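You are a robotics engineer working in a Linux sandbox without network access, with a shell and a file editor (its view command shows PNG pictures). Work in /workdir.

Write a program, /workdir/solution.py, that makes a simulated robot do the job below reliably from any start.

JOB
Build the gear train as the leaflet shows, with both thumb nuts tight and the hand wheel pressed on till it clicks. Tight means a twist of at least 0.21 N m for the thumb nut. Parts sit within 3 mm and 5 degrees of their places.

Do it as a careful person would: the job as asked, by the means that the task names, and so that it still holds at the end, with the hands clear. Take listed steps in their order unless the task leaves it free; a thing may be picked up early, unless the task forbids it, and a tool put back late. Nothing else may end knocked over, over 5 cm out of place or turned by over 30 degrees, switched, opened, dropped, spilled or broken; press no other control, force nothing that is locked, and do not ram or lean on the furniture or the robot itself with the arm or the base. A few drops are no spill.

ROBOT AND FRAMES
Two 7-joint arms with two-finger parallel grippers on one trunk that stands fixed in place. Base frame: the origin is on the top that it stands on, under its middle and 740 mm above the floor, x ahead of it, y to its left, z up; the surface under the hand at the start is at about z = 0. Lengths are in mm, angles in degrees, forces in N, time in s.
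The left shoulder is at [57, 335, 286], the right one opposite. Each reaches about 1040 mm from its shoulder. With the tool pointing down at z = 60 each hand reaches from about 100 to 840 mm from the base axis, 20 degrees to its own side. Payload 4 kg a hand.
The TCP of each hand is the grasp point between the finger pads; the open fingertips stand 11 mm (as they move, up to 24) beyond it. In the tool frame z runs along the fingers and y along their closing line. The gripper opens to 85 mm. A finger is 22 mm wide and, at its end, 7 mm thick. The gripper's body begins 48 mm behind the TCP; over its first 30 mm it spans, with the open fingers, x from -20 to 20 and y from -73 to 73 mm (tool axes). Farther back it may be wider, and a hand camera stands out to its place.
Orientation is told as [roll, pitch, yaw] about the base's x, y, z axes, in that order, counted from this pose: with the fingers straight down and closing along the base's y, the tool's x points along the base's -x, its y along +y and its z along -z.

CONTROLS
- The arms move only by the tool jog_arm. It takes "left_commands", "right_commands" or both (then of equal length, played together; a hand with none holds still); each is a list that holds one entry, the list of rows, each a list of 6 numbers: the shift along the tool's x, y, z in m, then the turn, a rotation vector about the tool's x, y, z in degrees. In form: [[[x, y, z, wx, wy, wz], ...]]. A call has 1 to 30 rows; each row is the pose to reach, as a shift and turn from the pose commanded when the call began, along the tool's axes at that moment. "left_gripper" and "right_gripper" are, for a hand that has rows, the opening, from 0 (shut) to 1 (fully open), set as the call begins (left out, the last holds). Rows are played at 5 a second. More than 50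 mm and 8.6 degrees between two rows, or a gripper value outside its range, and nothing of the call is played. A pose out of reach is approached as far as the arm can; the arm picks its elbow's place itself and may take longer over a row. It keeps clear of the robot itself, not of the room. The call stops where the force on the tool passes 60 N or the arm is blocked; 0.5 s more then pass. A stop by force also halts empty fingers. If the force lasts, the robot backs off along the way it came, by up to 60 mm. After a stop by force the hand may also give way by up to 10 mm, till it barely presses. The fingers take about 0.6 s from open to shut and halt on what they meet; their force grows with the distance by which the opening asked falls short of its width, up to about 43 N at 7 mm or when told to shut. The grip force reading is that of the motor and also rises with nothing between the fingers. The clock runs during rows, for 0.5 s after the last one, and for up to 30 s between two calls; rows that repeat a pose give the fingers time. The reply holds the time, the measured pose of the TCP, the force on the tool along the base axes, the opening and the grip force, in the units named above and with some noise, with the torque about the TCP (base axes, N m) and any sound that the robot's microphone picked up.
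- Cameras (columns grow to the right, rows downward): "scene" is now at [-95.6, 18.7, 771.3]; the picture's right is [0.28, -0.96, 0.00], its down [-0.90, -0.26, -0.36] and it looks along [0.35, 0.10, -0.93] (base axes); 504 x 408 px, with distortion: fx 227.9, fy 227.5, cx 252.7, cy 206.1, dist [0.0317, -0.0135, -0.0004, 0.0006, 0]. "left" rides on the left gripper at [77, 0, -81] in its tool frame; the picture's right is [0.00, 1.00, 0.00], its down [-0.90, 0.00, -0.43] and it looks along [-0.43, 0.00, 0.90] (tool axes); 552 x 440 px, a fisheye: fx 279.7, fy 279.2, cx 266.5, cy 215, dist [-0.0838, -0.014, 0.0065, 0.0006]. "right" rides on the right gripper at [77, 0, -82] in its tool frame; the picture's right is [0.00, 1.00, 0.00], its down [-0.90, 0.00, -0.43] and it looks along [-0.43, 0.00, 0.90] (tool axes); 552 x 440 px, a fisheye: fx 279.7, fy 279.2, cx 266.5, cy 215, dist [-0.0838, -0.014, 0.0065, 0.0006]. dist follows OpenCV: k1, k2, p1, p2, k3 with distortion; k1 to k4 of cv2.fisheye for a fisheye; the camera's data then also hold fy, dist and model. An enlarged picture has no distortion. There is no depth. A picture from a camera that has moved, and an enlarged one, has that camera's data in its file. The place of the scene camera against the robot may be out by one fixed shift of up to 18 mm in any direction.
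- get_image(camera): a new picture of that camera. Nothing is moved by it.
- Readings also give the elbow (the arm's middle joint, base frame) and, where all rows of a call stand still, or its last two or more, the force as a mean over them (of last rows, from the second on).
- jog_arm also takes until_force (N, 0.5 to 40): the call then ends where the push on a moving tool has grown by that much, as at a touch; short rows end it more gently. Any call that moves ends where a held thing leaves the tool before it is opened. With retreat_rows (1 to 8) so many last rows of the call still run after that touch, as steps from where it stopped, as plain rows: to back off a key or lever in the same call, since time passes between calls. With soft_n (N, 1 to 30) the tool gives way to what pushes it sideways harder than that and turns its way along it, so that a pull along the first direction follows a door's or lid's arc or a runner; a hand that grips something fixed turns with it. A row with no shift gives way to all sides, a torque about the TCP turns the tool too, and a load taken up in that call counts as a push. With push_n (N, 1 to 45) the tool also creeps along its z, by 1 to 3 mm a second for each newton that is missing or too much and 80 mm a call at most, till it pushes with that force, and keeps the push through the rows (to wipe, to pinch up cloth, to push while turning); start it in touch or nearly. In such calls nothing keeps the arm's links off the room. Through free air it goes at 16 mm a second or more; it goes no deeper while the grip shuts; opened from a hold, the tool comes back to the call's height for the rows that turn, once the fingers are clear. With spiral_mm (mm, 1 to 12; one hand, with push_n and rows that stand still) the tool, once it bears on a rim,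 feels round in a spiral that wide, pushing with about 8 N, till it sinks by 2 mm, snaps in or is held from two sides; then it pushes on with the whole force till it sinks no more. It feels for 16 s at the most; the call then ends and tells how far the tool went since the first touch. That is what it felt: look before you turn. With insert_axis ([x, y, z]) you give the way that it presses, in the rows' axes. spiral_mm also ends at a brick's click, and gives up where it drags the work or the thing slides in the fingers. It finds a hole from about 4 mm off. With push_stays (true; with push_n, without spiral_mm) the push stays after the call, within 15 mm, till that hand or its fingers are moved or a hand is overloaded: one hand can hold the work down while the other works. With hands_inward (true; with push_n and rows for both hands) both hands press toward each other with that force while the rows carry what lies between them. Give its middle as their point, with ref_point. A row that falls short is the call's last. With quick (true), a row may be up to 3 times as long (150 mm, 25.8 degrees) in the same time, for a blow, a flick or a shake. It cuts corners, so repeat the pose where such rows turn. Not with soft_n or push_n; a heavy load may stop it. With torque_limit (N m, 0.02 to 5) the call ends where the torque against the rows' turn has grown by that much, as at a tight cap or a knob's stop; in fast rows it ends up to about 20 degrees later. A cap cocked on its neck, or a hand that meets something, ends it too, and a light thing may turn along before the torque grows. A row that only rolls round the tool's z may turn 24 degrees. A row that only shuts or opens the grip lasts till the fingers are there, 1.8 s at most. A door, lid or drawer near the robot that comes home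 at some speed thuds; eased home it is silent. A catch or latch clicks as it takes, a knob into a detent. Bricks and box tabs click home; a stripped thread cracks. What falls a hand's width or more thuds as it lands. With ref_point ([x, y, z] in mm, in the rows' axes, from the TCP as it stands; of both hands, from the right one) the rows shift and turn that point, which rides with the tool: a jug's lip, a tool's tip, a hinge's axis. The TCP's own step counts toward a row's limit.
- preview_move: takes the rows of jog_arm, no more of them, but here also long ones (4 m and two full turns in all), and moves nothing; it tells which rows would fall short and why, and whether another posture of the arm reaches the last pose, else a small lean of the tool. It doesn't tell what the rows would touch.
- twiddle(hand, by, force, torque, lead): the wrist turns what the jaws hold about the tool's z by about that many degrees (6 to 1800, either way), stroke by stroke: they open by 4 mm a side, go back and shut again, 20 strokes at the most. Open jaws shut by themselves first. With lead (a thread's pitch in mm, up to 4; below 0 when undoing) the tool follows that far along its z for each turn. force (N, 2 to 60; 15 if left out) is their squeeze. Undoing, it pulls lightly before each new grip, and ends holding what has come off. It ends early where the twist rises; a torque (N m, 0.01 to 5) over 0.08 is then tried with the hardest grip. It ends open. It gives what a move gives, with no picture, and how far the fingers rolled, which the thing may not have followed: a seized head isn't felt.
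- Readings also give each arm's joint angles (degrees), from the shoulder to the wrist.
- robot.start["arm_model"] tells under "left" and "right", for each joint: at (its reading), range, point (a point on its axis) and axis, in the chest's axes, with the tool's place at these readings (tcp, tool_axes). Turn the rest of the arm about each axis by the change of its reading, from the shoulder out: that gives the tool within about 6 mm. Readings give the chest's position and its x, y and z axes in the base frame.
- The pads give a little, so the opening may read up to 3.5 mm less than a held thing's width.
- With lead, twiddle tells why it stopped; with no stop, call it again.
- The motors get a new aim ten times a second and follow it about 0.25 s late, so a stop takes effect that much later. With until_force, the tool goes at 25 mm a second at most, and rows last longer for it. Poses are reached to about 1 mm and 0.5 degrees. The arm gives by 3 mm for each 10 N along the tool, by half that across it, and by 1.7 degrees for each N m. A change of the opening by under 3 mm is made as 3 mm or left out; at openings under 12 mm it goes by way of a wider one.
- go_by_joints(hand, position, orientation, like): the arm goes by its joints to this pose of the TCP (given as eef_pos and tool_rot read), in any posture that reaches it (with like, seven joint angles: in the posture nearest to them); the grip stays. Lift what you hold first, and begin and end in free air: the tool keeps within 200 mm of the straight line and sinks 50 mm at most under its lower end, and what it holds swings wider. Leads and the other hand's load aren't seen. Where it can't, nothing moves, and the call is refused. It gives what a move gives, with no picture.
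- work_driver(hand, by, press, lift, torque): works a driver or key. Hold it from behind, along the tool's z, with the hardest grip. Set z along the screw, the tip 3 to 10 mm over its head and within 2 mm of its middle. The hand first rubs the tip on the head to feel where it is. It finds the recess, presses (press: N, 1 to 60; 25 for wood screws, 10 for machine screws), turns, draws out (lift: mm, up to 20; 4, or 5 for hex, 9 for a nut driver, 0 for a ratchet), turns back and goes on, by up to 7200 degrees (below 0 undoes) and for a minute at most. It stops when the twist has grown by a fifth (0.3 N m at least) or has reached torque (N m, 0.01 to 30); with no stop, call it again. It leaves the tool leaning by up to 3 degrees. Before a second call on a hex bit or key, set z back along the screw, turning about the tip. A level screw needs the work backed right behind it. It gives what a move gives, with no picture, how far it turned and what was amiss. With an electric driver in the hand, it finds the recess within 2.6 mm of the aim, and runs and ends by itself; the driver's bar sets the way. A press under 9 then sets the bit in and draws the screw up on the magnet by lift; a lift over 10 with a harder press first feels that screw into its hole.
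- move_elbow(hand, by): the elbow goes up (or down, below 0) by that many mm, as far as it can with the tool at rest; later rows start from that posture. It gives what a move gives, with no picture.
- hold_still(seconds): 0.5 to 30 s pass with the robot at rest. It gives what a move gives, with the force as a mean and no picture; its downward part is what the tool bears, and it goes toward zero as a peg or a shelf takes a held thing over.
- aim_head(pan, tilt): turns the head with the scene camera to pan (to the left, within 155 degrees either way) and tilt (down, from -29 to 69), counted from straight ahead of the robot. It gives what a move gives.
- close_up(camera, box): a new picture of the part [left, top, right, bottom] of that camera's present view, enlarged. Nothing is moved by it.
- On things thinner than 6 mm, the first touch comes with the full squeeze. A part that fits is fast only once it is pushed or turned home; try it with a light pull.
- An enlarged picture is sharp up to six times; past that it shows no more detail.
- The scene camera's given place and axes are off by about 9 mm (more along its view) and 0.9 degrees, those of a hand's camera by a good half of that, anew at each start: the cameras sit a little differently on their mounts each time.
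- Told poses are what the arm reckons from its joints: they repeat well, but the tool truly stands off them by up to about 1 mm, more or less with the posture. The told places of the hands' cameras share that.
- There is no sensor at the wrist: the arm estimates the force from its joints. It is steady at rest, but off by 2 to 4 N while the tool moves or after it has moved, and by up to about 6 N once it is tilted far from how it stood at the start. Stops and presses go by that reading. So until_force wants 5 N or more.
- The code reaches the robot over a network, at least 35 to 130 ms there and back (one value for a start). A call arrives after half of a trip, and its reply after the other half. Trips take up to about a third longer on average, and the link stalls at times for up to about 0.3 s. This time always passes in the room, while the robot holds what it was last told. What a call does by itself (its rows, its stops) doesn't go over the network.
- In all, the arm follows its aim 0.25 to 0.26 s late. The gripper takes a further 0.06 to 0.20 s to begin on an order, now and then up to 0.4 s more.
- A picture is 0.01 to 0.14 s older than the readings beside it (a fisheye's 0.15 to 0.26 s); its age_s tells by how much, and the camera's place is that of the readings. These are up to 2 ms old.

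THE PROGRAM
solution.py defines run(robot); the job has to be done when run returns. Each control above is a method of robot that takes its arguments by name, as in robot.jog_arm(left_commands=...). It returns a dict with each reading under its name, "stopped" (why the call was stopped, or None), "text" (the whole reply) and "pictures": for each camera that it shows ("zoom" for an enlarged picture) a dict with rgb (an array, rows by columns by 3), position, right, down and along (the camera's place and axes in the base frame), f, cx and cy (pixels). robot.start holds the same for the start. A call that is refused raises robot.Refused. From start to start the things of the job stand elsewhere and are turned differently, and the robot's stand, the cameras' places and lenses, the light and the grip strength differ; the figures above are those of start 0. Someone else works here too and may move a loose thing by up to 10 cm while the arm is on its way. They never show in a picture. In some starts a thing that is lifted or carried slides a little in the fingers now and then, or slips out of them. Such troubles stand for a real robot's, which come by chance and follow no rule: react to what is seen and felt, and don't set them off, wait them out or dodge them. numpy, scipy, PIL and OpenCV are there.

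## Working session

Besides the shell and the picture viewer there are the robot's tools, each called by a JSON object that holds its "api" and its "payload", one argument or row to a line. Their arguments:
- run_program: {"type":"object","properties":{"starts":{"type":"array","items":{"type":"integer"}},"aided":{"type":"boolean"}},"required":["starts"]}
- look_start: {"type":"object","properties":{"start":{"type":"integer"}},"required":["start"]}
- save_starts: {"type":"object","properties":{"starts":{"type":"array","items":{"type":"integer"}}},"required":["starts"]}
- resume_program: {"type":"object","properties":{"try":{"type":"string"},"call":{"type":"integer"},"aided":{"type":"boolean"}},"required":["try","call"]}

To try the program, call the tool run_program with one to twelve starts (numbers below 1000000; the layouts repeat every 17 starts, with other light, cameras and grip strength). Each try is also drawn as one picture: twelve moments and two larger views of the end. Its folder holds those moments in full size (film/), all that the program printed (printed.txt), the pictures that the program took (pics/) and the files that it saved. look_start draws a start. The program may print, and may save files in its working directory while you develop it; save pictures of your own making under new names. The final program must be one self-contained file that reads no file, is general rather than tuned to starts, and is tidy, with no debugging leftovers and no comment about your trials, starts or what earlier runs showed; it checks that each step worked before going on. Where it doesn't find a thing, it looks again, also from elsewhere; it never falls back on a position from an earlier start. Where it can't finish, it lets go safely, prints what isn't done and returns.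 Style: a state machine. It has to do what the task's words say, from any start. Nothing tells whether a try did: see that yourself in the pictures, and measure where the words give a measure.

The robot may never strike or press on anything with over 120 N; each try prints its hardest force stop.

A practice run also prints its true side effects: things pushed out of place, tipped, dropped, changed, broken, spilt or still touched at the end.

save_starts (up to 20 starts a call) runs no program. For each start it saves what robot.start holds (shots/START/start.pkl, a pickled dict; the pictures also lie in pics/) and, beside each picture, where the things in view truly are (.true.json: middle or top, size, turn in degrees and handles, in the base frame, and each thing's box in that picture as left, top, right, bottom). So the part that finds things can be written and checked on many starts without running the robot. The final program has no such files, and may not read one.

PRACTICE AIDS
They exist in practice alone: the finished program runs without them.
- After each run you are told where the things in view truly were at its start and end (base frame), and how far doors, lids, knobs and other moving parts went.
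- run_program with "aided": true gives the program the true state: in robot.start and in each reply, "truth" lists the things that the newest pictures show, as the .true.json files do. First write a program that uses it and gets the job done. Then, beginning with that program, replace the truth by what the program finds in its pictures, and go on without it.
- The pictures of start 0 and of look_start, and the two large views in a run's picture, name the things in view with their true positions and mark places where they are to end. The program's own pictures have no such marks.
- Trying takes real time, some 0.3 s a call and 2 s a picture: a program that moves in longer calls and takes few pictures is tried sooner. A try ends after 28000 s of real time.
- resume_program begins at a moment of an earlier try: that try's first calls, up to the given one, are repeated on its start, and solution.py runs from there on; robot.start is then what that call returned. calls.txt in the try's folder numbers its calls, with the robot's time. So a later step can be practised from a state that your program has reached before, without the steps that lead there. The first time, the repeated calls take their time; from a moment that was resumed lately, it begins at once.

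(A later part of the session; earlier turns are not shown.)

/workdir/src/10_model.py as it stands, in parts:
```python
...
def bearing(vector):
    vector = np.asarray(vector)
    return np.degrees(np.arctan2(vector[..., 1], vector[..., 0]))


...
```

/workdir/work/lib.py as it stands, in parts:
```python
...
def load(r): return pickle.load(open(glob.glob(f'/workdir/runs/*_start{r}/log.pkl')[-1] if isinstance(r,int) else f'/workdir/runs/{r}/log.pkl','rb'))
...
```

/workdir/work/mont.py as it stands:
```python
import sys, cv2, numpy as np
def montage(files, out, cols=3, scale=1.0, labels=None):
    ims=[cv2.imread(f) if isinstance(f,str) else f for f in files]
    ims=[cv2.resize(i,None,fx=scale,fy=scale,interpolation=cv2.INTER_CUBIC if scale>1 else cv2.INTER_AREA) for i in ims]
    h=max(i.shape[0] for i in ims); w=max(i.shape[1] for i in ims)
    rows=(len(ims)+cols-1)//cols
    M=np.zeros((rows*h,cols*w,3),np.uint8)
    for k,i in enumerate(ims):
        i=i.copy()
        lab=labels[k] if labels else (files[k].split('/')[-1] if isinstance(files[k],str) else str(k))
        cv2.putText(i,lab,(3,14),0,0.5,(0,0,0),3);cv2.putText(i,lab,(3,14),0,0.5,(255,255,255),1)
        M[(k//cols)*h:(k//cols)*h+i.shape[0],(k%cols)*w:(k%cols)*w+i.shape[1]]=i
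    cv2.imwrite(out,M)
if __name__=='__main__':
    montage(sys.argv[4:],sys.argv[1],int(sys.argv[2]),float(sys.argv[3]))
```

```bash
cd /workdir; cat src/70_task.py dev/states.py dev/log.py
```

```text
# ---------------------------------------------------------------------------- the job

STATES_PER_STEP = 120       # after so many states without a finished step, it gives up
HEAD_PANS = (0, 35, -35)
LOOKOUTS = grid((-70, 130, 330, 530), range(-500, 501, 200))
MESH_TURNS = (12, -12, 6, -6, 18, 0, -15, 9, -3, 15, -9, 3)
SPIRALS = (3, 5, 8)
NUT_TORQUE = 0.3
PRESS_FORCE = 45.0


class Builder:
    """The state machine: each state is a method that returns the next one."""

    def __init__(self, robot):
        self.link = Link(robot)
        self.arms = [Arm(self.link, side) for side in ("left", "right")]
        self.bench = Bench(self.arms)
        self.eyes = Eyes(self.link, self.bench)
        self.planner = Planner(self.bench)
        self.pans = itertools.cycle(HEAD_PANS)
        self.steps = list(STEPS)
        self.plan = None
        self.grip = None        # while a part is held
        self.begin_step()

    def begin_step(self):
        self.patience = STATES_PER_STEP
        self.part = None        # the one being worked on, as it last stood
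        self.wary = False       # after a setback, a part may lie in any way
        self.fastened = False
        self.looks = self.look_elsewhere()

    @property
    def step(self):
        return self.steps[0]

    @property
    def arm(self):
        return self.plan.arm

    def run(self):
        state = self.survey
        while state and self.steps and self.patience > 0:
            self.patience -= 1
            try:
                state = state()
            except Setback as setback:
                print(f"{self.step.kind.name}: {setback}")
                self.patience -= 5
                state = self.recover
        self.finish()

    # ------------------------------------------------------------------ getting to know the bench

    def survey(self):
        for arm in self.arms:
            arm.rise(PARK_HEIGHT)
        for arm in self.arms:
            if not arm.parked:
                arm.follow([arm.rest], opening=FULL_OPENING)
                arm.parked = True
        self.eyes.survey(next(self.pans))
        return self.calibrate

    def calibrate(self):
        bench = self.bench
        for arm in self.arms:
            stops = bench.visit(arm, to_base(bench.plate, (0, 20, 0)), (-120, -60, 0, 60, 120))
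            self.eyes.calibrate(arm, [self.eyes.hand_sight(arm, to_base(bench.plate, ROUND_PLATE))
                                      for _ in stops])
        bench.give_way_to(None)
        self.eyes.anchor(np.mean([arm.plate for arm in self.arms], 0))
        bench.measured = True
        return self.take_stock

    def take_stock(self):
        self.bench.give_way_to(None)
        self.eyes.look_round()
        return self.find

    def candidates(self):
        return [part for part in self.bench.parts if part.kind is self.step.kind]

    def find(self):
        if not self.candidates():
            return self.search
        pin = to_base(self.bench.plate, (self.step.station, 0, 0))
        part = self.part = min(self.candidates(),
                               key=lambda part: distance(part.foot, pin) + 1000 * part.fallen)
        trusted = part.checked or self.bench.rests_plainly(part) and not self.wary
        return self.choose_grasp if trusted else self.examine

    def search(self):
        for _ in self.looks:
            if self.candidates():
                return self.find
        print(f"{self.step.kind.name}: it is nowhere to be seen")
        return None

    def look_elsewhere(self):
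        """Looks from where the hand is, from the head, then from all over; yields after each."""
        bench, eyes = self.bench, self.eyes
        last = np.zeros(3) if self.part is None else self.part.foot
        for arm in self.arms:
            if not arm.parked and self.part is not None:
                yield eyes.update([eyes.hand_sight(arm, disc(last, 170))])
        bench.give_way_to(None)
        yield eyes.look_round()
        for point in sorted(filter(bench.holds, LOOKOUTS), key=lambda point: distance(point, last)):
            arm = bench.handiest(point)
            for _ in itertools.islice(bench.visit(arm, point, (0, 70, -70), (180.0,)), 2):
                yield eyes.update([eyes.hand_sight(arm, disc(point, 190))])

    def examine(self):
        """Finds from several sides how the part lies."""
        part, arm = self.part, self.bench.handiest(self.part.foot)
        stops = self.bench.visit(arm, part.middle, (-90, 0, 90), (TRAVEL_HEIGHT,))
        round_it = np.concatenate([part.points, disc(part.middle, 75)])
        self.eyes.examine(part, [self.eyes.hand_sight(arm, round_it) for _ in stops])
        return self.find

    # ------------------------------------------------------------------ fetching a part

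    def choose_grasp(self):
        self.plan = self.planner.plan(self.part, self.step)
        return self.approach

    def grasp_pose(self):
        heading = self.plan.heading
        if self.part.kind is BRIDGE or self.part.fallen:
            heading += wrap(2 * (self.part.yaw - heading)) / 2
        return hand_at(self.arm, self.part, heading, self.plan.lean)

    def approach(self):
        """Comes down in two stages and looks at each, since things may be moved meanwhile."""
        width = held_width(self.part)
        self.bench.travel(self.arm, at_height(self.grasp_pose(), TRAVEL_HEIGHT),
                          opening=width + FINGER_ROOM)
        if not self.still_there(110):
            return self.find
        self.arm.follow([at_height(self.grasp_pose(), TRAVEL_HEIGHT - 5)])
        self.descend(max(self.part.points[:, 2].max() + 12, 48) + finger_reach(width))
        if not self.still_there(75):
            self.arm.rise(TRAVEL_HEIGHT)
            return self.find
        return self.grasp

    def still_there(self, radius):
        """Looks at the part and round it; tells whether the chosen grasp still suits."""
        before = self.part
        round_it = np.concatenate([before.points, disc(before.foot, radius)])
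        self.eyes.update([self.eyes.hand_sight(self.arm, round_it)])
        same = [part for part in self.candidates() if distance(part.middle, before.middle) < 25
                and abs(part.tilt - before.tilt) < 12]
        if not same:
            return False
        self.part = min(same, key=lambda part: distance(part.middle, before.middle))
        blocks = self.bench.blocks(without=self.part)
        return self.planner.room_at(self.arm, self.grasp_pose(), held_width(before), blocks) > -1

    def descend(self, z):
        if self.arm.lower(z):
            raise Setback("the fingers met something on the way down")

    def grasp(self):
        arm, part, pose = self.arm, self.part, self.grasp_pose()
        self.bench.parts.remove(part)
        arm.settle(at_height(pose, arm.position[2]))
        self.descend(pose[2])
        arm.set_opening(0)
        if not -4 < arm.opening - held_width(part) < 5:
            raise Setback(f"the fingers closed to {arm.opening} mm")
        self.grip = Grip.taking(arm, part, arm.pose)
        self.looks = self.look_elsewhere()
        if self.plan.spot is None and distance(arm.position, self.on_pin(0)) < 4:
            return self.seat
        arm.follow([self.grip.lifted(arm.pose)], step=20)
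        self.check_grip()
        return self.carry

    def holding(self):
        return self.grip is not None and -5 < self.arm.opening - self.grip.width < 6

    def check_grip(self):
        if not self.holding():
            raise Setback("it has slipped out of the fingers")

    def on_pin(self, z):
        pin = to_base(self.arm.plate, (self.step.station, 0, z))
        return self.grip.pose_for(pin, self.plan.goal_heading)

    def goal(self):
        if self.plan.spot is None:
            return self.on_pin(self.step.entry + 7)
        return self.grip.standing(self.plan.spot, self.plan.goal_heading)

    def carry(self):
        self.bench.travel(self.arm, self.grip.lifted(self.goal()), self.grip.body, step=28)
        self.check_grip()
        return self.align if self.plan.spot is None else self.set_down

    def set_down(self):
        arm, pose = self.arm, self.goal()
        arm.follow([self.grip.lifted(pose)])
        arm.lower(pose[2] - 2)
        if arm.position[2] > pose[2] + 8 or not self.holding():
            raise Setback("it did not reach the table")
        self.part = self.grip.part_at(arm.pose)
        self.part.foot[2] -= self.part.bottom
        self.bench.parts.append(self.part)
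        self.let_go()
        return self.find

    def let_go(self):
        self.arm.set_opening(self.grip.width + FINGER_ROOM - 2)
        self.grip = None
        self.arm.rise(TRAVEL_HEIGHT)

    # ------------------------------------------------------------------ fitting it

    def align(self):
        self.arm.settle(self.goal())
        return self.seat

    def gap(self):
        """How far the held part still has to go down."""
        return self.grip.part_at(self.arm.pose).foot[2] - self.step.let_go

    def seat(self):
        """Lowers the part down its pin, feeling for the pin and for the gaps between teeth."""
        arm, step = self.arm, self.step
        self.link.sounds.clear()
        turns, spirals = list(MESH_TURNS if step.meshes else ()), list(SPIRALS)
        while self.gap() > 3 and spirals:
            arm.lower(self.on_pin(step.let_go - 2)[2])
            self.check_grip()
            if 3 < self.gap() < TOOTH_HEIGHT + 6 and turns:
                clear = arm.pose + (0, 0, 3, 0, 0)
                arm.follow([clear, np.r_[clear[:3], self.on_pin(0)[3] + turns.pop(0), clear[4]]])
            elif self.gap() > 3:
                arm.jog([STILL] * 5, push_n=10, spiral_mm=spirals.pop(0))
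        if self.gap() > step.entry - step.let_go - 2.5:
            raise Setback("it does not go onto its pin")
        if step.kind is NUT:
            return self.tighten
        self.let_go()
        return self.press if step.kind is WHEEL else self.inspect

    def tighten(self):
        """Turns the nut down, from a fresh grip if the hand is not right over the stud."""
        arm, step = self.arm, self.step
        nut = Part(NUT, to_base(arm.plate, (step.station, 0, step.let_go)))
        pose = hand_at(arm, nut, self.plan.goal_heading)
        if np.linalg.norm(arm.position - pose[:3]) > 2.5:
            arm.set_opening(NUT.width + FINGER_ROOM)
            arm.settle(pose)
        for _ in range(6):
            reply = self.link("twiddle", hand=arm.side, by=1800, force=15, torque=NUT_TORQUE,
                              lead=THREAD_LEAD)
            if reply["stopped"]:
                break
        self.fastened = "rose to the torque" in (reply["stopped"] or "")
        self.let_go()
        return self.inspect

    def clicked(self):
        return any("snap" in sound or "click" in sound for sound in self.link.sounds)

    def press(self):
        """Pushes on the wheel with the shut fingertips till it clicks."""
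        arm, step = self.arm, self.step
        top = step.seat + WHEEL.height + finger_reach(0)
        arm.set_opening(0)
        arm.settle(arm.wound(to_base(arm.plate, (step.station, 0, top + 12)), arm.pose[3]))
        arm.lower(top - 3)
        arm.jog([STILL] * 15, push_n=PRESS_FORCE)
        if not self.clicked():
            arm.jog([[0.0, 0.0, 0.001 * row, 0.0, 0.0, 0.0] for row in (1, 2, 3, 3, 3)])
        arm.jog([[0.0, 0.0, -0.008 * row, 0.0, 0.0, 0.0] for row in (1, 2, 3, 3)])
        self.fastened = self.clicked()
        arm.rise(TRAVEL_HEIGHT + 10)
        arm.set_opening(WHEEL.width + FINGER_ROOM)
        return self.inspect

    def inspect(self):
        step = self.step
        part = self.eyes.part_on_pin(self.arm, step)
        if part is None:
            raise Setback("it is not on its pin")
        if abs(part.foot[2] - step.seat) > 5 or step.kind in (NUT, WHEEL) and not self.fastened:
            self.bench.parts.append(part)
            raise Setback("it is not home")
        part.foot[2] = step.seat
        self.bench.mounted.append(part)
        self.steps.pop(0)
        self.begin_step()
        return self.find

    # ------------------------------------------------------------------ when things go wrong

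    def recover(self):
        self.wary = True
        self.looks = self.look_elsewhere()
        if self.holding():
            return self.put_aside
        self.grip = None
        for arm in self.arms:
            if not arm.parked:
                arm.set_opening(arm.opening + FINGER_ROOM)
                arm.rise(TRAVEL_HEIGHT)
        return self.take_stock if self.bench.measured else self.survey

    def put_aside(self):
        """Finds a free spot for the held part, so that it can be taken afresh."""
        arm, grip, part = self.arm, self.grip, self.part
        arm.rise(grip.lifted(arm.pose)[2])
        spots = self.planner.free_spots(part, self.step)[:24:3] + [part.foot * (1, 1, 0)]
        for spot, pose in self.planner.releases(grip, part, spots):
            if self.bench.way_to(arm, grip.lifted(pose), grip.body):
                self.plan = replace(self.plan, goal_heading=pose[3], spot=spot)
                return self.carry
        return None

    def finish(self):
        try:
            if self.holding():
                self.arm.lower(self.grip.lifted(self.arm.pose, -2)[2])
                self.let_go()
            if self.bench.plate is not None:
                self.bench.give_way_to(None)
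        except Setback as setback:
            print(f"While clearing the hands: {setback}")
        if self.steps:
            print("Not done:", ", ".join(step.kind.name for step in self.steps))


def run(robot):
    Builder(robot).run()
STATES='survey calibrate take_stock find search examine choose_grasp approach grasp carry set_down align seat tighten press inspect recover put_aside finish'.split()

# ======== dev logging
import pickle, time as _time
np.set_printoptions(precision=1,suppress=True,linewidth=200)
LOG=[]; DET=open('detail.txt','w'); CUR={}
def det(*a): print(*a,file=DET); DET.flush()
_call=Link.__call__
def _logged(self,control,**k):
    CUR['all']=CUR.get('all',0)+1
    if CUR['all']>1500 or _time.process_time()>900: raise RuntimeError('dev cap')
    r=_call(self,control,**k); b=CUR.get('b')
    st=CUR.get('state','')
    if control=='preview_move':
        if 'fall short' in r['text']: det('     preview',r['text'][:170])
        return r
    if control in('close_up','get_image'):
        for n,p in r['pictures'].items():
            LOG.append(dict(state=st,tag=st,cam=k['camera'],pic=p,truth=r.get('truth'),read={a:v for a,v in self.readings.items() if a not in('pictures','truth','text')},step=len(STEPS)-len(b.steps),grip=b.grip and dict(width=b.grip.width,foot=b.grip.foot.copy(),lean=b.grip.lean,sense=b.grip.sense),kind=b.part.kind.name if b.part else None))
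        CUR['n']=CUR.get('n',0)+1; det('   pic',len(LOG)-1,k['camera'])
        return r
    CUR['n']=CUR.get('n',0)+1
    side='left' if 'left_commands' in k else 'right' if 'right_commands' in k else k.get('hand')
    if control in('move_elbow','go_by_joints'): det('  ',control,np.array(r[side+'_joint angles']),r['stopped'] or '')
    elif side:
        arm=[a for a in b.arms if a.side==side][0]; s=''
        if b.part is not None and r.get('truth'):
            c=[t for t in r['truth'] if t['name']==b.part.kind.name]
            if c:
                t=min(c,key=lambda t:np.linalg.norm(np.array(t['centre'])-arm.position)); v=arm.axes.T@(np.array(t['centre'])-arm.position)
                s=f"| {t['centre']} rel {v} tilt {t['tilt']} z {t['foot_top_z']}"
                if b.grip is not None and st in('carry','grasp','set_down','seat','align') and arm.opening<b.part.kind.width+4:
                    if CUR.get('g') is not b.grip: CUR['g']=b.grip; CUR['v']=v
                    if np.linalg.norm(v-CUR['v'])>2 or (t['tilt']>3 and st!='seat'): s+=' !!SLIDE'; print('SLIDE',b.part.kind.name,st,v-CUR['v'],t['tilt']); CUR['v']=v
        ex=[x[:90] for x in r['text'].split('\n') if not x.startswith(('left_','right_','chest','head pan','time')) and 'allow' not in x and 'stopped in' not in x]
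        opts={a:v for a,v in k.items() if 'commands' not in a and a!='hand'}
        det(f"  {CUR['n']} {r['time']} {side[0]} {arm.pose} w{arm.opening} F{np.array(r[side+'_wrist_force'])}",opts or '',(r['stopped'] or '')[-150:-60] if control=='jog_arm' and 'commanded' in (r['stopped'] or '') else r['stopped'] or '',ex or '',s)
    return r
Link.__call__=_logged
def _wrap(name):
    f=getattr(Builder,name)
    def g(self):
        CUR['b']=self; CUR['state']=name; det(name.upper(),self.steps[0].kind.name if self.steps else '', 'cpu',round(_time.process_time()))
        try: r=f(self)
        except Setback as e: det('SETBACK',e); raise
        if name in('approach','examine','search','take_stock','inspect'):
            ps=self.bench.parts if name=='take_stock' else self.candidates() if self.steps and name!='inspect' else []
            T=[t for t in (LOG[-1]['truth'] or [])]
            for p in ps:
                c=sorted([t for t in T if t['name']==p.kind.name],key=lambda t:distance(t['centre'],p.foot))[:1]
                det('   part',p.kind.name,p.foot,f'yaw {p.yaw:.0f} tilt {p.tilt:.0f} q {p.quality:.2f}','checked'*p.checked,*[f"| err {p.place((0,0,p.kind.height/2))-t['centre']} tilt {t['tilt']}" for t in c])
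            if name in('examine','search'): print(name,self.step.kind.name,[(p.foot.round().tolist(),round(p.tilt)) for p in ps])
        if name=='choose_grasp':
            p=self.plan; det('  plan',p.arm.side,self.part.foot,round(p.heading),p.lean,round(p.goal_heading),p.spot)
            if self.part.fallen: print('righting',self.part.kind.name,p.arm.side,round(p.lean))
        return r
    setattr(Builder,name,g)
for _n in STATES: 
    if hasattr(Builder,_n): _wrap(_n)
_run=run
def run(robot):
    try: _run(robot)
    finally:
        pickle.dump(LOG,open('log.pkl','wb')); det('END cpu',_time.process_time()); print('calls',CUR.get('n'),'cpu',round(_time.process_time()))
```

```bash
cd /workdir; grep -v "^  [0-9]" runs/017_start105/detail.txt | cut -c1-220 | awk 'BEGIN{p=""} {k=$1" "$2; if(k==p && $1=="preview"){n++} else {if(n>0)print "   ... "n" more"; n=0; print}; p=k}' | grep -v "   pic" | head -120; cat work/lib.py work/fake.py; ls runs | tail -30
```

```text
SURVEY red gear cpu 0
CALIBRATE red gear cpu 2
   move_elbow [-35.8  11.3  54.1  95.5  -9.3  78.   11.7] 
   move_elbow [  66.8   45.5  -11.6   72.9    9.7   62.6 -129.7] 
   move_elbow [ 58.9  40.1 -18.4  85.6  14.1  56.6 -11. ] 
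   move_elbow [ 58.6  46.2 -15.8  72.3  12.7  63.6 114.2] 
TAKE_STOCK red gear cpu 6
   part red gear [329.1 367.7  -0. ] yaw -0 tilt -0 q 0.93  | err [-0.9 -0.3 -0. ] tilt 0
   part green gear [227.4 458.5  -0. ] yaw 0 tilt 0 q 0.95  | err [ 0.4 -1.5 -0. ] tilt 0
   part hand wheel [ 173.1 -153.4   -0. ] yaw -0 tilt 0 q 0.99  | err [ 2.1 -0.4 -0. ] tilt 0
   part bearing bridge [311.7 201.   16. ] yaw 270 tilt -0 q 0.96  | err [ 1.7  1.  -0. ] tilt 0
   part thumb nut [ 48.7 200.3   0. ] yaw 0 tilt 0 q 1.00  | err [ 0.7 -0.7 -0.5] tilt 0
   part thumb nut [322.3   5.7  -0. ] yaw -0 tilt 0 q 1.00  | err [ 0.3  0.7 -0.5] tilt 0
   part blue pinion [375.4  96.4  -0. ] yaw -0 tilt -0 q 0.95  | err [ 2.4  0.4 -0. ] tilt 0
   part long pillar [357.2 139.6   0. ] yaw -0 tilt 0 q 1.00  | err [ 0.2 -0.4  0.5] tilt 0
   part long pillar [353.7 305.    0. ] yaw -0 tilt -0 q 1.00  | err [-0.3 -0.   0.5] tilt 0
   part short spacer [139.  326.6  -0. ] yaw -0 tilt -0 q 0.98  | err [ 1.  -0.4 -0. ] tilt 0
FIND red gear cpu 7
CHOOSE_GRASP red gear cpu 7
  plan right [329.1 367.7  -0. ] 75 10.0 90 [104.9 139.3   0. ]
APPROACH red gear cpu 7
   part red gear [329.6 367.3  -0. ] yaw -0 tilt -0 q 0.92  | err [-0.4 -0.7 -0. ] tilt 0
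GRASP red gear cpu 8
CARRY red gear cpu 8
SET_DOWN red gear cpu 8
FIND red gear cpu 8
CHOOSE_GRASP red gear cpu 8
  plan right [105.2 139.6   0. ] 90 0.0 90 None
APPROACH red gear cpu 8
   part red gear [105.8 139.6   0. ] yaw -0 tilt -0 q 0.92  | err [-0.2 -0.4  0. ] tilt 0
GRASP red gear cpu 9
CARRY red gear cpu 9
ALIGN red gear cpu 9
SEAT red gear cpu 9
INSPECT red gear cpu 9
FIND yellow gear cpu 9
SEARCH yellow gear cpu 9
   move_elbow [ 92.4  20.9  16.1 106.6  -7.3  53.4   7.8] 
   move_elbow [ 99.9  21.8  26.  106.9 -11.6  54.   12.2] 
   move_elbow [-37.4  11.2  52.2  95.7  -9.1  77.6  11.4] 
   move_elbow [ 77.5  30.8  30.3  93.3 -17.2  60.5  15.5] 
   move_elbow [ 48.2   7.2  47.2 127.8  -7.   47.7   9.9] 
   move_elbow [ 36.7   6.4  41.8 128.   -5.9  47.2  85.2] 
   part yellow gear [244.9 575.6  -0. ] yaw 0 tilt -0 q 0.99  | err [ 1.9 -1.4 -0. ] tilt 0
FIND yellow gear cpu 17
CHOOSE_GRASP yellow gear cpu 17
     preview left hand would fall short: row 8, 9 (row 8: joint 1 at its end (1 is at the shoulder); short by 114.0 mm and 0.0 degrees; another posture of the arm reaches the last pos
   ... 179 more
SETBACK no arm can take the yellow gear
RECOVER yellow gear cpu 24
TAKE_STOCK yellow gear cpu 24
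   part long pillar [-263.9   92.5    9. ] yaw 60 tilt 90 q 0.85  | err [-610.2  -28.9  -12. ] tilt 0
   part green gear [227.3 458.5  -0. ] yaw 0 tilt 0 q 0.95  | err [ 0.3 -1.5 -0. ] tilt 0
   part hand wheel [ 173.1 -153.4   -0. ] yaw -0 tilt 0 q 0.99  | err [ 2.1 -0.4 -0. ] tilt 0
   part bearing bridge [311.8 201.1  16. ] yaw 270 tilt -0 q 0.96  | err [1.8 1.1 0. ] tilt 0
   part thumb nut [ 48.8 200.3   0. ] yaw 0 tilt 0 q 1.00  | err [ 0.8 -0.7 -0.5] tilt 0
   part thumb nut [322.4   5.7  -0. ] yaw 0 tilt 0 q 1.00  | err [ 0.4  0.7 -0.5] tilt 0
   part blue pinion [375.4  96.4  -0. ] yaw -0 tilt -0 q 0.95  | err [ 2.4  0.4 -0. ] tilt 0
   part long pillar [357.2 139.6   0. ] yaw -0 tilt 0 q 1.00  | err [ 0.2 -0.4  0.5] tilt 0
   part long pillar [353.6 305.    0. ] yaw -0 tilt -0 q 1.00  | err [-0.4 -0.   0.5] tilt 0
   part short spacer [139.  326.6  -0. ] yaw -0 tilt -0 q 0.98  | err [ 1.  -0.4 -0. ] tilt 0
FIND yellow gear cpu 26
SEARCH yellow gear cpu 26
   part yellow gear [243.8 576.8   0. ] yaw -0 tilt -0 q 0.99  | err [ 0.8 -0.2  0. ] tilt 0
FIND yellow gear cpu 28
EXAMINE yellow gear cpu 28
   part yellow gear [243.5 576.7   0. ] yaw -0 tilt -0 q 0.92 checked | err [ 0.5 -0.3  0. ] tilt 0
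FIND yellow gear cpu 29
CHOOSE_GRASP yellow gear cpu 29
     preview left hand would fall short: row 9, 10 (row 9: joint 1 at its end (1 is at the shoulder); short by 117.0 mm and 0.0 degrees; another posture of the arm reaches the last po
   ... 179 more
SETBACK no arm can take the yellow gear
RECOVER yellow gear cpu 36
TAKE_STOCK yellow gear cpu 36
   part long pillar [-263.9   92.5    9. ] yaw 60 tilt 90 q 0.85  | err [-610.2  -28.9  -12. ] tilt 0
   part green gear [226.9 458.8  -0. ] yaw 0 tilt 0 q 0.96  | err [-0.1 -1.2 -0. ] tilt 0
   part hand wheel [ 173.1 -153.4   -0. ] yaw -0 tilt 0 q 0.99  | err [ 2.1 -0.4 -0. ] tilt 0
   part bearing bridge [311.7 201.1  16. ] yaw 270 tilt 0 q 0.96  | err [1.7 1.1 0. ] tilt 0
   part thumb nut [ 48.8 200.3   0. ] yaw 0 tilt 0 q 1.00  | err [ 0.8 -0.7 -0.5] tilt 0
   part thumb nut [322.4   5.7  -0. ] yaw -0 tilt 0 q 1.00  | err [ 0.4  0.7 -0.5] tilt 0
   part blue pinion [375.4  96.4  -0. ] yaw -0 tilt -0 q 0.95  | err [ 2.4  0.4 -0. ] tilt 0
   part long pillar [357.2 139.6   0. ] yaw -0 tilt 0 q 1.00  | err [ 0.2 -0.4  0.5] tilt 0
   part long pillar [353.6 305.    0. ] yaw -0 tilt -0 q 1.00  | err [-0.4 -0.   0.5] tilt 0
   part short spacer [139.  326.6  -0. ] yaw -0 tilt -0 q 0.98  | err [ 1.  -0.4 -0. ] tilt 0
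FIND yellow gear cpu 38
SEARCH yellow gear cpu 38
   part yellow gear [243.7 576.8   0. ] yaw -0 tilt -0 q 0.99  | err [ 0.7 -0.2  0. ] tilt 0
FIND yellow gear cpu 40
EXAMINE yellow gear cpu 40
   part yellow gear [243.3 576.7   0. ] yaw -0 tilt -0 q 0.92 checked | err [ 0.3 -0.3  0. ] tilt 0
FIND yellow gear cpu 41
CHOOSE_GRASP yellow gear cpu 41
     preview left hand would fall short: row 9, 10 (row 9: joint 1 at its end (1 is at the shoulder); short by 114.0 mm and 0.0 degrees; another posture of the arm reaches the last po
   ... 179 more
SETBACK no arm can take the yellow gear
RECOVER yellow gear cpu 48
TAKE_STOCK yellow gear cpu 48
   part long pillar [-263.9   92.5    9. ] yaw 60 tilt 90 q 0.85  | err [-610.2  -28.9  -12. ] tilt 0
   part green gear [226.9 458.8  -0. ] yaw 0 tilt 0 q 0.97  | err [-0.1 -1.2 -0. ] tilt 0
   part hand wheel [ 173.1 -153.4   -0. ] yaw -0 tilt 0 q 0.99  | err [ 2.1 -0.4 -0. ] tilt 0
   part bearing bridge [311.8 201.1  16. ] yaw 270 tilt 0 q 0.96  | err [1.8 1.1 0. ] tilt 0
   part thumb nut [ 48.8 200.3   0. ] yaw 0 tilt -0 q 1.00  | err [ 0.8 -0.7 -0.5] tilt 0
   part thumb nut [322.4   5.7  -0. ] yaw 0 tilt 0 q 1.00  | err [ 0.4  0.7 -0.5] tilt 0
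   part blue pinion [375.4  96.4  -0. ] yaw -0 tilt -0 q 0.96  | err [ 2.4  0.4 -0. ] tilt 0
   part long pillar [357.2 139.6   0. ] yaw -0 tilt 0 q 1.00  | err [ 0.2 -0.4  0.5] tilt 0
   part long pillar [353.6 305.    0. ] yaw -0 tilt -0 q 1.00  | err [-0.4 -0.   0.5] tilt 0
   part short spacer [139.  326.6  -0. ] yaw -0 tilt -0 q 0.98  | err [ 1.  -0.4 -0. ] tilt 0
FIND yellow gear cpu 49
SEARCH yellow gear cpu 49
   part yellow gear [243.8 576.7   0. ] yaw -0 tilt -0 q 0.99  | err [ 0.8 -0.3  0. ] tilt 0
FIND yellow gear cpu 51
EXAMINE yellow gear cpu 51
   part yellow gear [243.2 576.8   0. ] yaw -0 tilt -0 q 0.92 checked | err [ 0.2 -0.2  0. ] tilt 0
FIND yellow gear cpu 52
CHOOSE_GRASP yellow gear cpu 52
     preview left hand would fall short: row 9, 10 (row 9: joint 1 at its end (1 is at the shoulder); short by 117.0 mm and 0.0 degrees; another posture of the arm reaches the last po
   ... 179 more
SETBACK no arm can take the yellow gear
RECOVER yellow gear cpu 59
TAKE_STOCK yellow gear cpu 59
import glob,pickle,sys,os
src=''.join(open(f).read() for f in sorted(glob.glob('/workdir/src/*.py')))
exec(compile(src,'solution_src','exec'))
sys.path.insert(0,'/workdir/work')
from mont import montage
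np.set_printoptions(precision=2,suppress=True,linewidth=200)
KINDS={k.name:k for k in (RED,YELLOW,GREEN,SPACER,PINION,PILLAR,BRIDGE,NUT,WHEEL)}
def load(r): return pickle.load(open(glob.glob(f'/workdir/runs/*_start{r}/log.pkl')[-1] if isinstance(r,int) else f'/workdir/runs/{r}/log.pkl','rb'))
FULL=[54,57,61,62,64,66]; PART=[20,22,27,28]; SURV=[68,69,70,72,73,75,76,77,80,82,84]
def tparts(truth): return [Part(KINDS[t['name']],np.array([*t['centre'][:2],t['foot_top_z'][0]]),t['yaw'] if t['name']=='bearing bridge' else 0) for t in truth or [] if t['name'] in KINDS and t['tilt']<3]
def tplate(L):
    t=[t for e in L[:8] for t in e['truth'] if t['name']=='bearing bridge'][0]
    return np.array([*(np.array([*t['centre'][:2],0])-85*direction(t['yaw']+90)),t['yaw']])
def tleaf(L):
    t=([t for e in L for t in e['truth'] or [] if t['name']=='leaflet']+[None])[0]
    if t is None: return np.full(4,np.nan)
    return np.array([*(np.array([*t['centre'][:2],0])-93.5*direction(t['yaw']+90)),t['yaw']])
from lib import *
import time
class FArm:
    def __init__(s,side): s.side=side; s.sign=1 if side=='left' else -1; s.mount=np.zeros(6); s.plate=None; s.shoulder=np.array([57,335*s.sign,286.]); s.e=None
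    def reading(s,n): return s.e['read'][f'{s.side}_{n}']
    position=Arm.position; axes=Arm.axes; opening=Arm.opening
    def picture(s,points): return s.e['pic']
class FLink:
    def __init__(s,L):
        s.L=L; s.queue=[]
        class R: pass
        s.robot=R(); s.robot.start={'pictures':{c:[e for e in L if e['cam']==c and e['tag'] in('survey','cal')][0]['pic'] for c in('scene','left','right')}}
    def __call__(s,control,**k):
        if control=='get_image': return {'pictures':{'scene':s.L[0]['pic']}}
        if control=='close_up': return {'pictures':{'zoom':s.queue.pop(0)['pic']}}
def setup(r,cache=True):
    L=load(r); arms=[FArm('left'),FArm('right')]; b=Bench(arms); link=FLink(L); ey=Eyes(link,b)
    tag=lambda t:[e for e in L if e['tag']==t]
    f=f'/workdir/work/cache_{r}.pkl'
    def hs(e):
        a=arms[e['cam']=='right']; a.e=e; return ey.hand_sight(a,None)
    if cache and os.path.exists(f):
        arms[0].mount,arms[0].plate,arms[1].mount,arms[1].plate,ey.mount,b.plate,b.leaflet=pickle.load(open(f,'rb')); ey.whole=View(L[0]['pic'],ey.mount)
        return L,b,ey,link,hs
    link.queue=tag('plate')+tag('leaflet'); ey.survey(0); b.first=(b.plate.copy(),b.leaflet.copy())
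    for a in arms: ey.calibrate(a,[hs(e) for e in tag('cal') if e['cam']==a.side])
    link.queue=tag('plate')+tag('leaflet'); ey.anchor((arms[0].plate+arms[1].plate)/2)
    pickle.dump((arms[0].mount,arms[0].plate,arms[1].mount,arms[1].plate,ey.mount,b.plate,b.leaflet),open(f,'wb'))
    return L,b,ey,link,hs
def compare(parts,truth):
    out=[]; T=tparts(truth); used=set()
    for t in T:
        c=[p for p in parts if p.kind is t.kind and distance(p.foot,t.foot)<30]
        if not c: out.append('MISS '+t.kind.name+str(t.foot)); continue
        p=min(c,key=lambda p:distance(p.foot,t.foot)); used.add(id(p))
        out.append(f"{t.kind.name[:3] if t.kind is not PINION else 'pin'} {distance(p.foot,t.foot):.0f}/{p.quality*100:.0f}"+(f'T{p.tilt:.0f}' if p.tilt>1 else ''))
    out+=[f'FALSE {p.kind.name}{p.foot.round(0)} {p.quality:.2f} T{p.tilt:.0f}' for p in parts if id(p) not in used]
    return ' '.join(out)
def crop(s,own,kind,centre,parts=(),half=45,size=200):
    p=s.project(centre); k=size/(2*half*s.scale(centre))
    M=np.array([[k,0,size/2-k*p[0]],[0,k,size/2-k*p[1]]]); W=lambda im,fl=cv2.INTER_CUBIC:cv2.warpAffine(im,M,(size,size),flags=fl)
    im=W(s.rgb[...,::-1].copy()); lk=W(np.float32(own.likeness(kind.colours)),cv2.INTER_LINEAR); hid=W(np.uint8(own.hidden),cv2.INTER_NEAREST)>0
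    im[hid]=im[hid]*.6+np.array([90,0,90])
    cv2.drawContours(im,cv2.findContours(np.uint8(lk>0),cv2.RETR_LIST,cv2.CHAIN_APPROX_NONE)[0],-1,(255,255,0),1)
    for part,c in parts:
        for so in part.solids: cv2.polylines(im,[cv2.convexHull(np.int32(np.round(s.project(so)@M[:,:2].T+M[:,2])))],True,c,1)
    return im
010_start30
010_start32
010_start46
011_start47
012_start47
014_start20
014_start22
014_start27
014_start28
015_start54
015_start57
015_start61
015_start62
015_start64
015_start66
016_start68
016_start69
016_start70
016_start72
016_start73
016_start75
016_start76
016_start77
016_start80
016_start82
016_start84
017_start100
017_start102
017_start105
017_start112
```

View /workdir/shots/3/pics/000_scene.png

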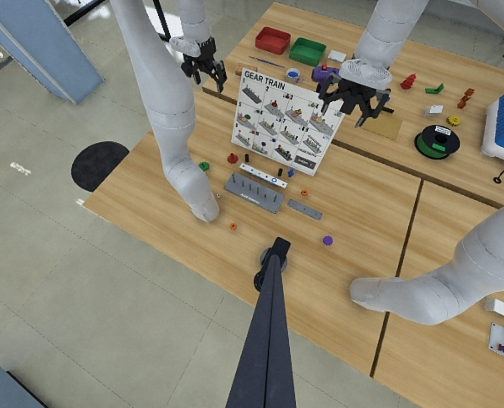

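```bash
cd /workdir; python3 - <<'E'
import pickle,numpy as np
np.set_printoptions(precision=2,suppress=True,linewidth=200)
s=pickle.load(open('shots/3/start.pkl','rb'))
for side in('left','right'):
    for k,v in s['arm_model'][side].items(): print(side,k,np.array(v))
E
grep "preview" runs/017_start105/detail.txt | head -180 | cut -c1-175 | sed 's/another.*//' | sort | uniq -c | sort -rn | head -20; grep -n "CHOOSE_GRASP yellow" -B14 runs/017_start105/detail.txt | head -40 | cut -c1-200
```

```text
left at [  20.02   13.88   53.99  100.6   -11.79   71.54 -143.02]
left range [[-175.  175.]
 [-126.  126.]
 [-175.  175.]
 [   2.  145.]
 [-175.  175.]
 [-117.  117.]
 [-175.  175.]]
left point [[  60.   330.  -128.3]
 [  61.8  335.     0. ]
 [ 111.4  323.8  204.3]
 [ 162.3  301.2  407.3]
 [ 323.7  414.8  339.9]
 [ 404.   475.1  306.4]
 [ 404.1  474.9  138.9]]
left axis [[ 0.    0.   -1.  ]
 [ 0.34  0.94  0.  ]
 [ 0.23 -0.08  0.97]
 [-0.54  0.82  0.19]
 [ 0.76  0.57 -0.32]
 [-0.6   0.8   0.  ]
 [-0.   -0.   -1.  ]]
left slides [False False False False False False False]
left tcp [404.  474.9  -3.2]
left tool_axes [[-1.  0.  0.]
 [ 0.  1. -0.]
 [-0. -0. -1.]]
right at [ 47.13  21.59  -0.59  67.15   0.24  91.25 132.29]
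right range [[-175.  175.]
 [-126.  126.]
 [-175.  175.]
 [   2.  145.]
 [-175.  175.]
 [-117.  117.]
 [-175.  175.]]
right point [[  60.  -330.  -128.3]
 [  63.9 -333.7    0. ]
 [ 121.3 -281.3  195.7]
 [ 169.2 -220.2  391.3]
 [ 304.8  -61.9  395.9]
 [ 376.    16.5  398.3]
 [ 375.9   16.6  230.8]]
right axis [[ 0.    0.    1.  ]
 [-0.73  0.68  0.  ]
 [-0.25 -0.27 -0.93]
 [-0.74  0.67  0.  ]
 [-0.67 -0.74 -0.02]
 [-0.74  0.67 -0.  ]
 [-0.    0.    1.  ]]
right slides [False False False False False False False]
right tcp [376.   16.6  88.8]
right tool_axes [[-1.  0. -0.]
 [ 0.  1. -0.]
 [ 0. -0. -1.]]
      8      preview left hand would fall short: row 5, 6 (row 5: joint 1 at its end (1 is at the shoulder); short by 85.0 mm and 0.0 degrees; 
      6      preview left hand would fall short: row 6, 7 (row 6: joint 1 at its end (1 is at the shoulder); short by 85.0 mm and 0.0 degrees; 
      6      preview left hand would fall short: row 6, 7 (row 6: joint 1 at its end (1 is at the shoulder); short by 114.0 mm and 0.0 degrees; 
      4      preview left hand would fall short: row 9, 10 (row 9: joint 1 at its end (1 is at the shoulder); short by 85.0 mm and 0.0 degrees; 
      4      preview left hand would fall short: row 9, 10 (row 9: joint 1 at its end (1 is at the shoulder); short by 44.0 mm and 0.0 degrees; 
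      4      preview left hand would fall short: row 9, 10 (row 9: joint 1 at its end (1 is at the shoulder); short by 114.0 mm and 0.0 degrees; 
      4      preview left hand would fall short: row 5, 6 (row 5: joint 1 at its end (1 is at the shoulder); short by 188.0 mm and 0.0 degrees; 
      4      preview left hand would fall short: row 5, 6 (row 5: joint 1 at its end (1 is at the shoulder); short by 114.0 mm and 0.0 degrees; 
      4      preview left hand would fall short: row 4, 5 (row 4: joint 1 at its end (1 is at the shoulder); short by 85.0 mm and 0.0 degrees; 
      4      preview left hand would fall short: row 12, 13 (row 12: joint 1 at its end (1 is at the shoulder); short by 85.0 mm and 0.0 degrees; 
      4      preview left hand would fall short: row 12, 13 (row 12: joint 1 at its end (1 is at the shoulder); short by 114.0 mm and 0.0 degrees; 
      3      preview left hand would fall short: row 6, 7 (row 6: joint 1 at its end (1 is at the shoulder); short by 188.0 mm and 0.0 degrees; 
      2      preview left hand would fall short: row 9, 10 (row 9: joint 1 at its end (1 is at the shoulder); short by 189.0 mm and 0.0 degrees; 
      2      preview left hand would fall short: row 9, 10 (row 9: joint 1 at its end (1 is at the shoulder); short by 188.0 mm and 0.0 degrees; 
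      2      preview left hand would fall short: row 9, 10 (row 9: joint 1 at its end (1 is at the shoulder); short by 157.0 mm and 0.0 degrees; 
      2      preview left hand would fall short: row 9, 10 (row 9: joint 1 at its end (1 is at the shoulder); short by 142.0 mm and 0.0 degrees; 
      2      preview left hand would fall short: row 8, 9, 10 (row 8: joint 1 at its end (1 is at the shoulder); short by 55.0 mm and 27.0 degrees; 
      2      preview left hand would fall short: row 8, 9, 10 (row 8: joint 1 at its end (1 is at the shoulder); short by 19.0 mm and 10.0 degrees; 
      2      preview left hand would fall short: row 8, 9 (row 8: joint 1 at its end (1 is at the shoulder); short by 85.0 mm and 0.0 degrees; 
      2      preview left hand would fall short: row 8, 9 (row 8: joint 1 at its end (1 is at the shoulder); short by 75.0 mm and 0.0 degrees; 
151-   pic 39 right
152-  144 279.5 r [ 334.1 -300.5  180.4    6.3   -0.2] w85.3 F[-0.7 -1.5  0.2] {'right_gripper': 1.0}   
153-   pic 40 right
154-   move_elbow [ 48.2   7.2  47.2 127.8  -7.   47.7   9.9] 
155-  148 285.3 r [ 335.  -333.9  180.5   76.3   -0. ] w85.3 F[-1.3  0.2  0. ] {'right_gripper': 1.0}   
156-   pic 41 right
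157-   move_elbow [ 36.7   6.4  41.8 128.   -5.9  47.2  85.2] 
158-  152 291.9 r [ 334.7 -334.2  292.5  -50.3   -0.1] w85.3 F[-0.9 -0.8  0.3]    
159-  153 295.9 r [ 124.4 -694.2  320.6  -79.9   -0.1] w85.3 F[ 0.  -0.9 -0.1]    
160-  154 299.3 l [139.  665.8 311.3  -6.4   0.2] w85.3 F[ 1.4 -0.8 -1.2] {'left_gripper': 1.0}   
161-  155 302.9 l [334.  300.  179.6  -6.3  -0. ] w85.3 F[ 0.3  0.2 -1.1] {'left_gripper': 1.0}   
162-   pic 42 left
163-   part yellow gear [244.9 575.6  -0. ] yaw 0 tilt -0 q 0.99  | err [ 1.9 -1.4 -0. ] tilt 0
164-FIND yellow gear cpu 17
165:CHOOSE_GRASP yellow gear cpu 17
--
375-   pic 54 scene
376-  173 337.5 l [300.2 480.8 180.5  32.   -0.1] w85.3 F[-0.2 -0.1 -1.3] {'left_gripper': 1.0}   | [243.0, 577.0, 20.0] rel [   2.8 -112.2  160.3] tilt 0 z [0.0, 40.0]
377-   pic 55 left
378-   part yellow gear [243.8 576.8   0. ] yaw -0 tilt -0 q 0.99  | err [ 0.8 -0.2  0. ] tilt 0
379-FIND yellow gear cpu 28
380-EXAMINE yellow gear cpu 28
381-  176 341.7 l [215.5 597.6 127.9 -36.6  -0.3] w85.3 F[ 1.  -0.2 -1.2] {'left_gripper': 1.0}   | [243.0, 577.0, 20.0] rel [ 34.9   0.1 107.7] tilt 0 z [0.0, 40.0]
382-   pic 56 left
383-  179 346.1 l [224.2 550.4 128.6  53.3   0.2] w85.3 F[ 0.4 -0.5 -1. ] {'left_gripper': 1.0}   | [243.0, 577.0, 20.0] rel [ 32.2  -1.4 108.7] tilt 0 z [0.0, 40.0]
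384-   pic 57 left
385-  182 350.7 l [272.5 555.6 127.6 143.5   0.1] w85.3 F[ 0.2 -1.3 -0.1] {'left_gripper': 1.0}   | [243.0, 577.0, 20.0] rel [ 36.3   0.4 107.7] tilt 0 z [0.0, 40.0]
386-   pic 58 left
387-   part yellow gear [243.5 576.7   0. ] yaw -0 tilt -0 q 0.92 checked | err [ 0.5 -0.3  0. ] tilt 0
388-FIND yellow gear cpu 29
389:CHOOSE_GRASP yellow gear cpu 29
--
598-   pic 70 scene
599-  199 381.9 l [300.2 480.6 180.7  32.2   0.1] w85.3 F[ 0.8  0.  -0.5] {'left_gripper': 1.0}   | [243.0, 577.0, 20.0] rel [   2.7 -112.1  160.7] tilt 0 z [0.0, 40.0]
600-   pic 71 left
601-   part yellow gear [243.7 576.8   0. ] yaw -0 tilt -0 q 0.99  | err [ 0.7 -0.2  0. ] tilt 0
602-FIND yellow gear cpu 40
603-EXAMINE yellow gear cpu 40
604-  202 386.1 l [216.2 598.4 127.7 -37.    0.1] w85.3 F[ 0.2 -0.8 -1.2] {'left_gripper': 1.0}   | [243.0, 577.0, 20.0] rel [ 34.1   0.8 107.8] tilt 0 z [0.0, 40.0]
605-   pic 72 left
```

```bash
cd /workdir; cat runs/*/detail.txt | grep "preview" | sed -E 's/.*hand would fall short: row [0-9, to]+\(row [0-9]+: //; s/short by.*//' | sort | uniq -c | sort -rn | head -20; for r in runs/015* runs/017*; do echo $r $(grep -c preview $r/detail.txt); done
```

```text
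  28626 joint 6, 7 at its end (1 is at the shoulder); 
   1319 joint 1 at its end (1 is at the shoulder); 
     28 the arm would meet the robot's body; 
      9 joint 1, 7 at its end (1 is at the shoulder); 
runs/015_start54 2
runs/015_start57 0
runs/015_start61 0
runs/015_start62 8
runs/015_start64 0
runs/015_start66 0
runs/017_start100 72
runs/017_start102 12
runs/017_start105 986
runs/017_start112 0
```

```bash
cd /workdir; python3 - <<'E'
import sys; sys.path.insert(0,'work')
from lib import *
for r in (105,100,102,112):
  L=load(r); print(r)
  for i,e in enumerate(L[:70]):
    if e['cam']!='scene' or (i and L[i-1]['cam']!='scene'):
        for s in (('left','right') if e['cam']=='scene' else (e['cam'],)):
            p=np.array(e['read'][s+'_eef_pos']); print(i,e['tag'][:6],s[0],p.round(),'az',round(bearing(p-(60,330*(1 if s=='left' else -1),0))),np.array(e['read'][s+'_joint angles']).round())
  if r==100: break
E
```

```text
105
3 calibr l [300. 196. 130.] az -29 [ 22.  13.  -8. 132.   3.  35. 124.]
4 calibr l [302. 201. 180.] az -28 [ 28.   6.   1. 127.  -0.  46.  68.]
5 calibr l [283. 168. 128.] az -36 [ 41.  13.   6. 132.  -2.  36.   3.]
6 calibr l [258. 140. 180.] az -44 [ 55.   6.  12. 128.  -1.  46. -66.]
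7 calibr l [262. 143. 128.] az -43 [  62.   14.   24.  132.   -9.   36. -116.]
8 calibr r [230. 218. 128.] az 73 [  54.   51.  -38.   72.   31.   68. -144.]
9 calibr r [218. 185. 180.] az 73 [ 58.  40. -27.  77.  18.  67. -77.]
10 calibr r [239. 159. 128.] az 70 [ 47.  45. -41.  85.  32.  62. -25.]
11 calibr r [275. 164. 179.] az 66 [ 48.  42. -35.  77.  24.  68.  46.]
12 calibr r [286. 197. 128.] az 67 [ 45.  53. -46.  71.  37.  70.  98.]
13 calibr l [125. 694. 320.] az 80 [ 46. -50.  69.  96.  47. 102. -55.]
13 calibr r [ 122. -694.  320.] az -80 [ 46. -50.  69.  96.  47. 102. -54.]
21 approa r [330. 365. 130.] az 69 [ 62.  66. -27.  32.  25.  75.  -1.]
22 approa r [329. 366.  76.] az 69 [ 62.  69. -26.  35.  25.  69.  -2.]
23 approa r [105. 140. 129.] az 85 [ 63.  38. -34.  96.  25.  54. -16.]
24 approa r [107. 140.  76.] az 84 [ 64.  43. -32.  98.  29.  47. -19.]
25 inspec r [224. 254. 128.] az 74 [ 59.  52. -32.  66.  27.  68.  -0.]
26 search l [125. 694. 320.] az 80 [ 46. -50.  69.  96.  47. 102. -55.]
26 search r [ 123. -694.  321.] az -80 [ 44. -48.  71.  96.  45. 100. -52.]
32 search l [126. -66. 181.] az -81 [120.  28.  57. 108. -28.  59.  29.]
33 search l [ 96. -93. 180.] az -85 [106.  25.  30. 103. -15.  56. -60.]
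34 search r [125.  65. 180.] az 81 [117.  26.  51. 107. -24.  58.  26.]
35 search r [160.  83. 180.] az 76 [ 83.  24.   9. 102.  -4.  55.  79.]
36 search l [311. -70. 180.] az -58 [ 41.  32. -26.  92.  15.  60. -13.]
37 search l [ 296. -107.  180.] az -62 [ 57.  32.  -7.  87.   4.  61. -77.]
38 search r [312.  70. 180.] az 58 [ 87.  34.  46.  94. -27.  64.  24.]
39 search r [351.  73. 180.] az 54 [60. 32. 10. 88. -6. 61. 79.]
40 search r [ 334. -300.  180.] az 6 [ 48.   7.  47. 128.  -7.  48.  10.]
41 search r [ 335. -334.  180.] az -1 [ 37.   6.  42. 128.  -6.  47.  85.]
42 search l [334. 300. 180.] az -6 [118. -17. 102. 128.  22.  50. -24.]
43 take_s l [125. 695. 321.] az 80 [ 46. -50.  69.  96.  47. 101. -54.]
43 take_s r [ 124. -694.  320.] az -80 [ 39. -34.  84.  96.  34.  88. -37.]
55 search l [300. 481. 180.] az 32 [ 81. -36.  86. 127.  41.  63. -49.]
56 examin l [216. 598. 128.] az 60 [ 66. -64.  79. 128.  63.  83.  22.]
57 examin l [224. 550. 129.] az 53 [ 66. -43.  92. 134.  53.  58. -61.]
58 examin l [272. 556. 127.] az 47 [  85.  -27.  121.  127.   34.   44. -131.]
59 take_s l [123. 694. 320.] az 80 [ 43. -44.  74.  96.  43.  96. -48.]
59 take_s r [ 125. -694.  320.] az -80 [ 39. -34.  84.  96.  34.  88. -37.]
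100
3 calibr l [338. 130. 128.] az -36 [ -9.  37. -65. 119.  43.  52.  80.]
4 calibr l [313. 153. 180.] az -35 [ 33.  10.  -2. 122.   1.  48.  65.]
5 calibr l [279. 141. 128.] az -41 [ 48.  14.   9. 130.  -4.  36.   5.]
6 calibr l [272. 106. 180.] az -46 [ 62.  10.  18. 122.  -4.  48. -60.]
7 calibr l [300.  84. 128.] az -46 [  69.   22.   30.  121.  -17.   42. -107.]
8 calibr r [289. 148. 129.] az 64 [  42.   46.  -40.   83.   32.   62. -148.]
9 calibr r [271. 118. 179.] az 65 [ 44.  36. -34.  87.  22.  64. -82.]
10 calibr r [289.  88. 128.] az 61 [ 32.  43. -48.  94.  36.  59. -30.]
11 calibr r [324.  88. 180.] az 58 [ 36.  37. -36.  87.  23.  64.  44.]
12 calibr r [341. 119. 129.] az 58 [ 42.  43. -29.  83.  22.  60. 106.]
13 calibr l [124. 694. 320.] az 80 [ 46. -50.  70.  96.  47. 101. -54.]
13 calibr r [ 123. -694.  320.] az -80 [ 46. -50.  69.  96.  47. 102. -54.]
21 approa l [486. 225. 129.] az -14 [154. -42. 122. 105.  42.  58. -36.]
22 approa l [486. 226.  76.] az -14 [158. -47. 127. 108.  48.  51. -40.]
23 inspec l [339. 163. 126.] az -31 [ 160.  -33.  114.  125.   41.   48. -118.]
24 approa r [239. 182. 127.] az 71 [ 97.  48.  50.  82. -38.  68.  33.]
25 approa r [238. 184.  77.] az 71 [ 97.  52.  48.  85. -42.  62.  35.]
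26 inspec r [314. 136. 128.] az 61 [ 77.  41.  27.  84. -20.  59.  -0.]
27 approa r [297. 253. 129.] az 68 [ 76.  53.  18.  58. -15.  71.  16.]
28 approa r [297. 253.  72.] az 68 [ 76.  56.  18.  61. -17.  65.  17.]
29 inspec r [288. 110. 128.] az 63 [ 78.  37.  25.  93. -18.  54.  -2.]
30 search l [125. 694. 322.] az 80 [ 46. -50.  69.  96.  47. 101. -54.]
30 search r [ 127. -695.  320.] az -80 [ 47. -51.  68.  96.  48. 103. -55.]
36 approa l [596. 299. 130.] az -3 [150. -55. 116.  84.  50.  72. -38.]
37 approa l [599. 299.  72.] az -3 [150. -60. 120.  86.  55.  66. -41.]
38 inspec l [288. 111. 125.] az -44 [ 168.  -42.  101.  127.   52.   57. -144.]
39 approa r [  70. -145.  129.] az 87 [ 80.  16.   4. 132.  -8.  51. -10.]
40 approa r [  70. -146.  100.] az 87 [ 80.  21.   3. 134. -10.  44.  -8.]
41 approa l [ 132. -173.  127.] az -82 [110.  44.  49.  90. -36.  63.  32.]
42 approa l [ 131. -172.  100.] az -82 [109.  46.  47.  92. -38.  59.  34.]
43 inspec l [262.  86. 125.] az -50 [ 57.  18.  10. 126.  -5.  37.  91.]
44 approa r [185. 141. 128.] az 75 [72. 35. -4. 93.  3. 52. -3.]
45 approa r [182. 140.  79.] az 75 [72. 39. -4. 96.  4. 45. -4.]
46 inspec r [370. 192. 127.] az 59 [ 61.  49.   3.  64.  -2.  67. -13.]
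47 approa r [ 270. -131.  128.] az 43 [ 24.  16. -23. 129.  10.  36.  80.]
48 approa r [ 271. -132.   78.] az 43 [ 28.  24. -18. 133.  17.  25.  74.]
49 inspec r [232.  54. 126.] az 66 [ 64.  28.  -2. 107.   2.  45. -22.]
50 approa r [363.  64. 127.] az 52 [50. 36. -2. 91.  1. 53. -8.]
51 approa r [360.  63.  72.] az 53 [ 51.  41.  -2.  95.   2.  45. -10.]
52 inspec r [302. 124. 128.] az 62 [ 60.  38.  -3.  87.   2.  55. -19.]
53 approa r [252. -74. 128.] az 53 [ 48.  18.  -6. 125.   3.  37.   4.]
54 approa r [251. -75.  72.] az 53 [ 49.  26.  -5. 128.   5.  26.   2.]
55 inspec r [371. 192. 128.] az 59 [  68.   50.   19.   65.  -16.   68. -119.]
56 approa r [114.  33. 126.] az 81 [ 70.  24. -16. 116.  10.  41. -32.]
57 approa r [112.  31.  71.] az 82 [ 72.  30. -13. 120.  13.  31. -34.]
58 inspec r [232.  54. 128.] az 66 [  85.   29.   28.  108.  -18.   47. -126.]
59 approa r [373. -15. 128.] az 45 [ 25.  34. -30. 101.  22.  50.  70.]
60 approa r [373. -15.  72.] az 45 [ 28.  39. -26. 104.  24.  42.  68.]
61 inspec r [263.  85. 139.] az 64 [ 60.  32.  -6.  98.   4.  51. -23.]
```

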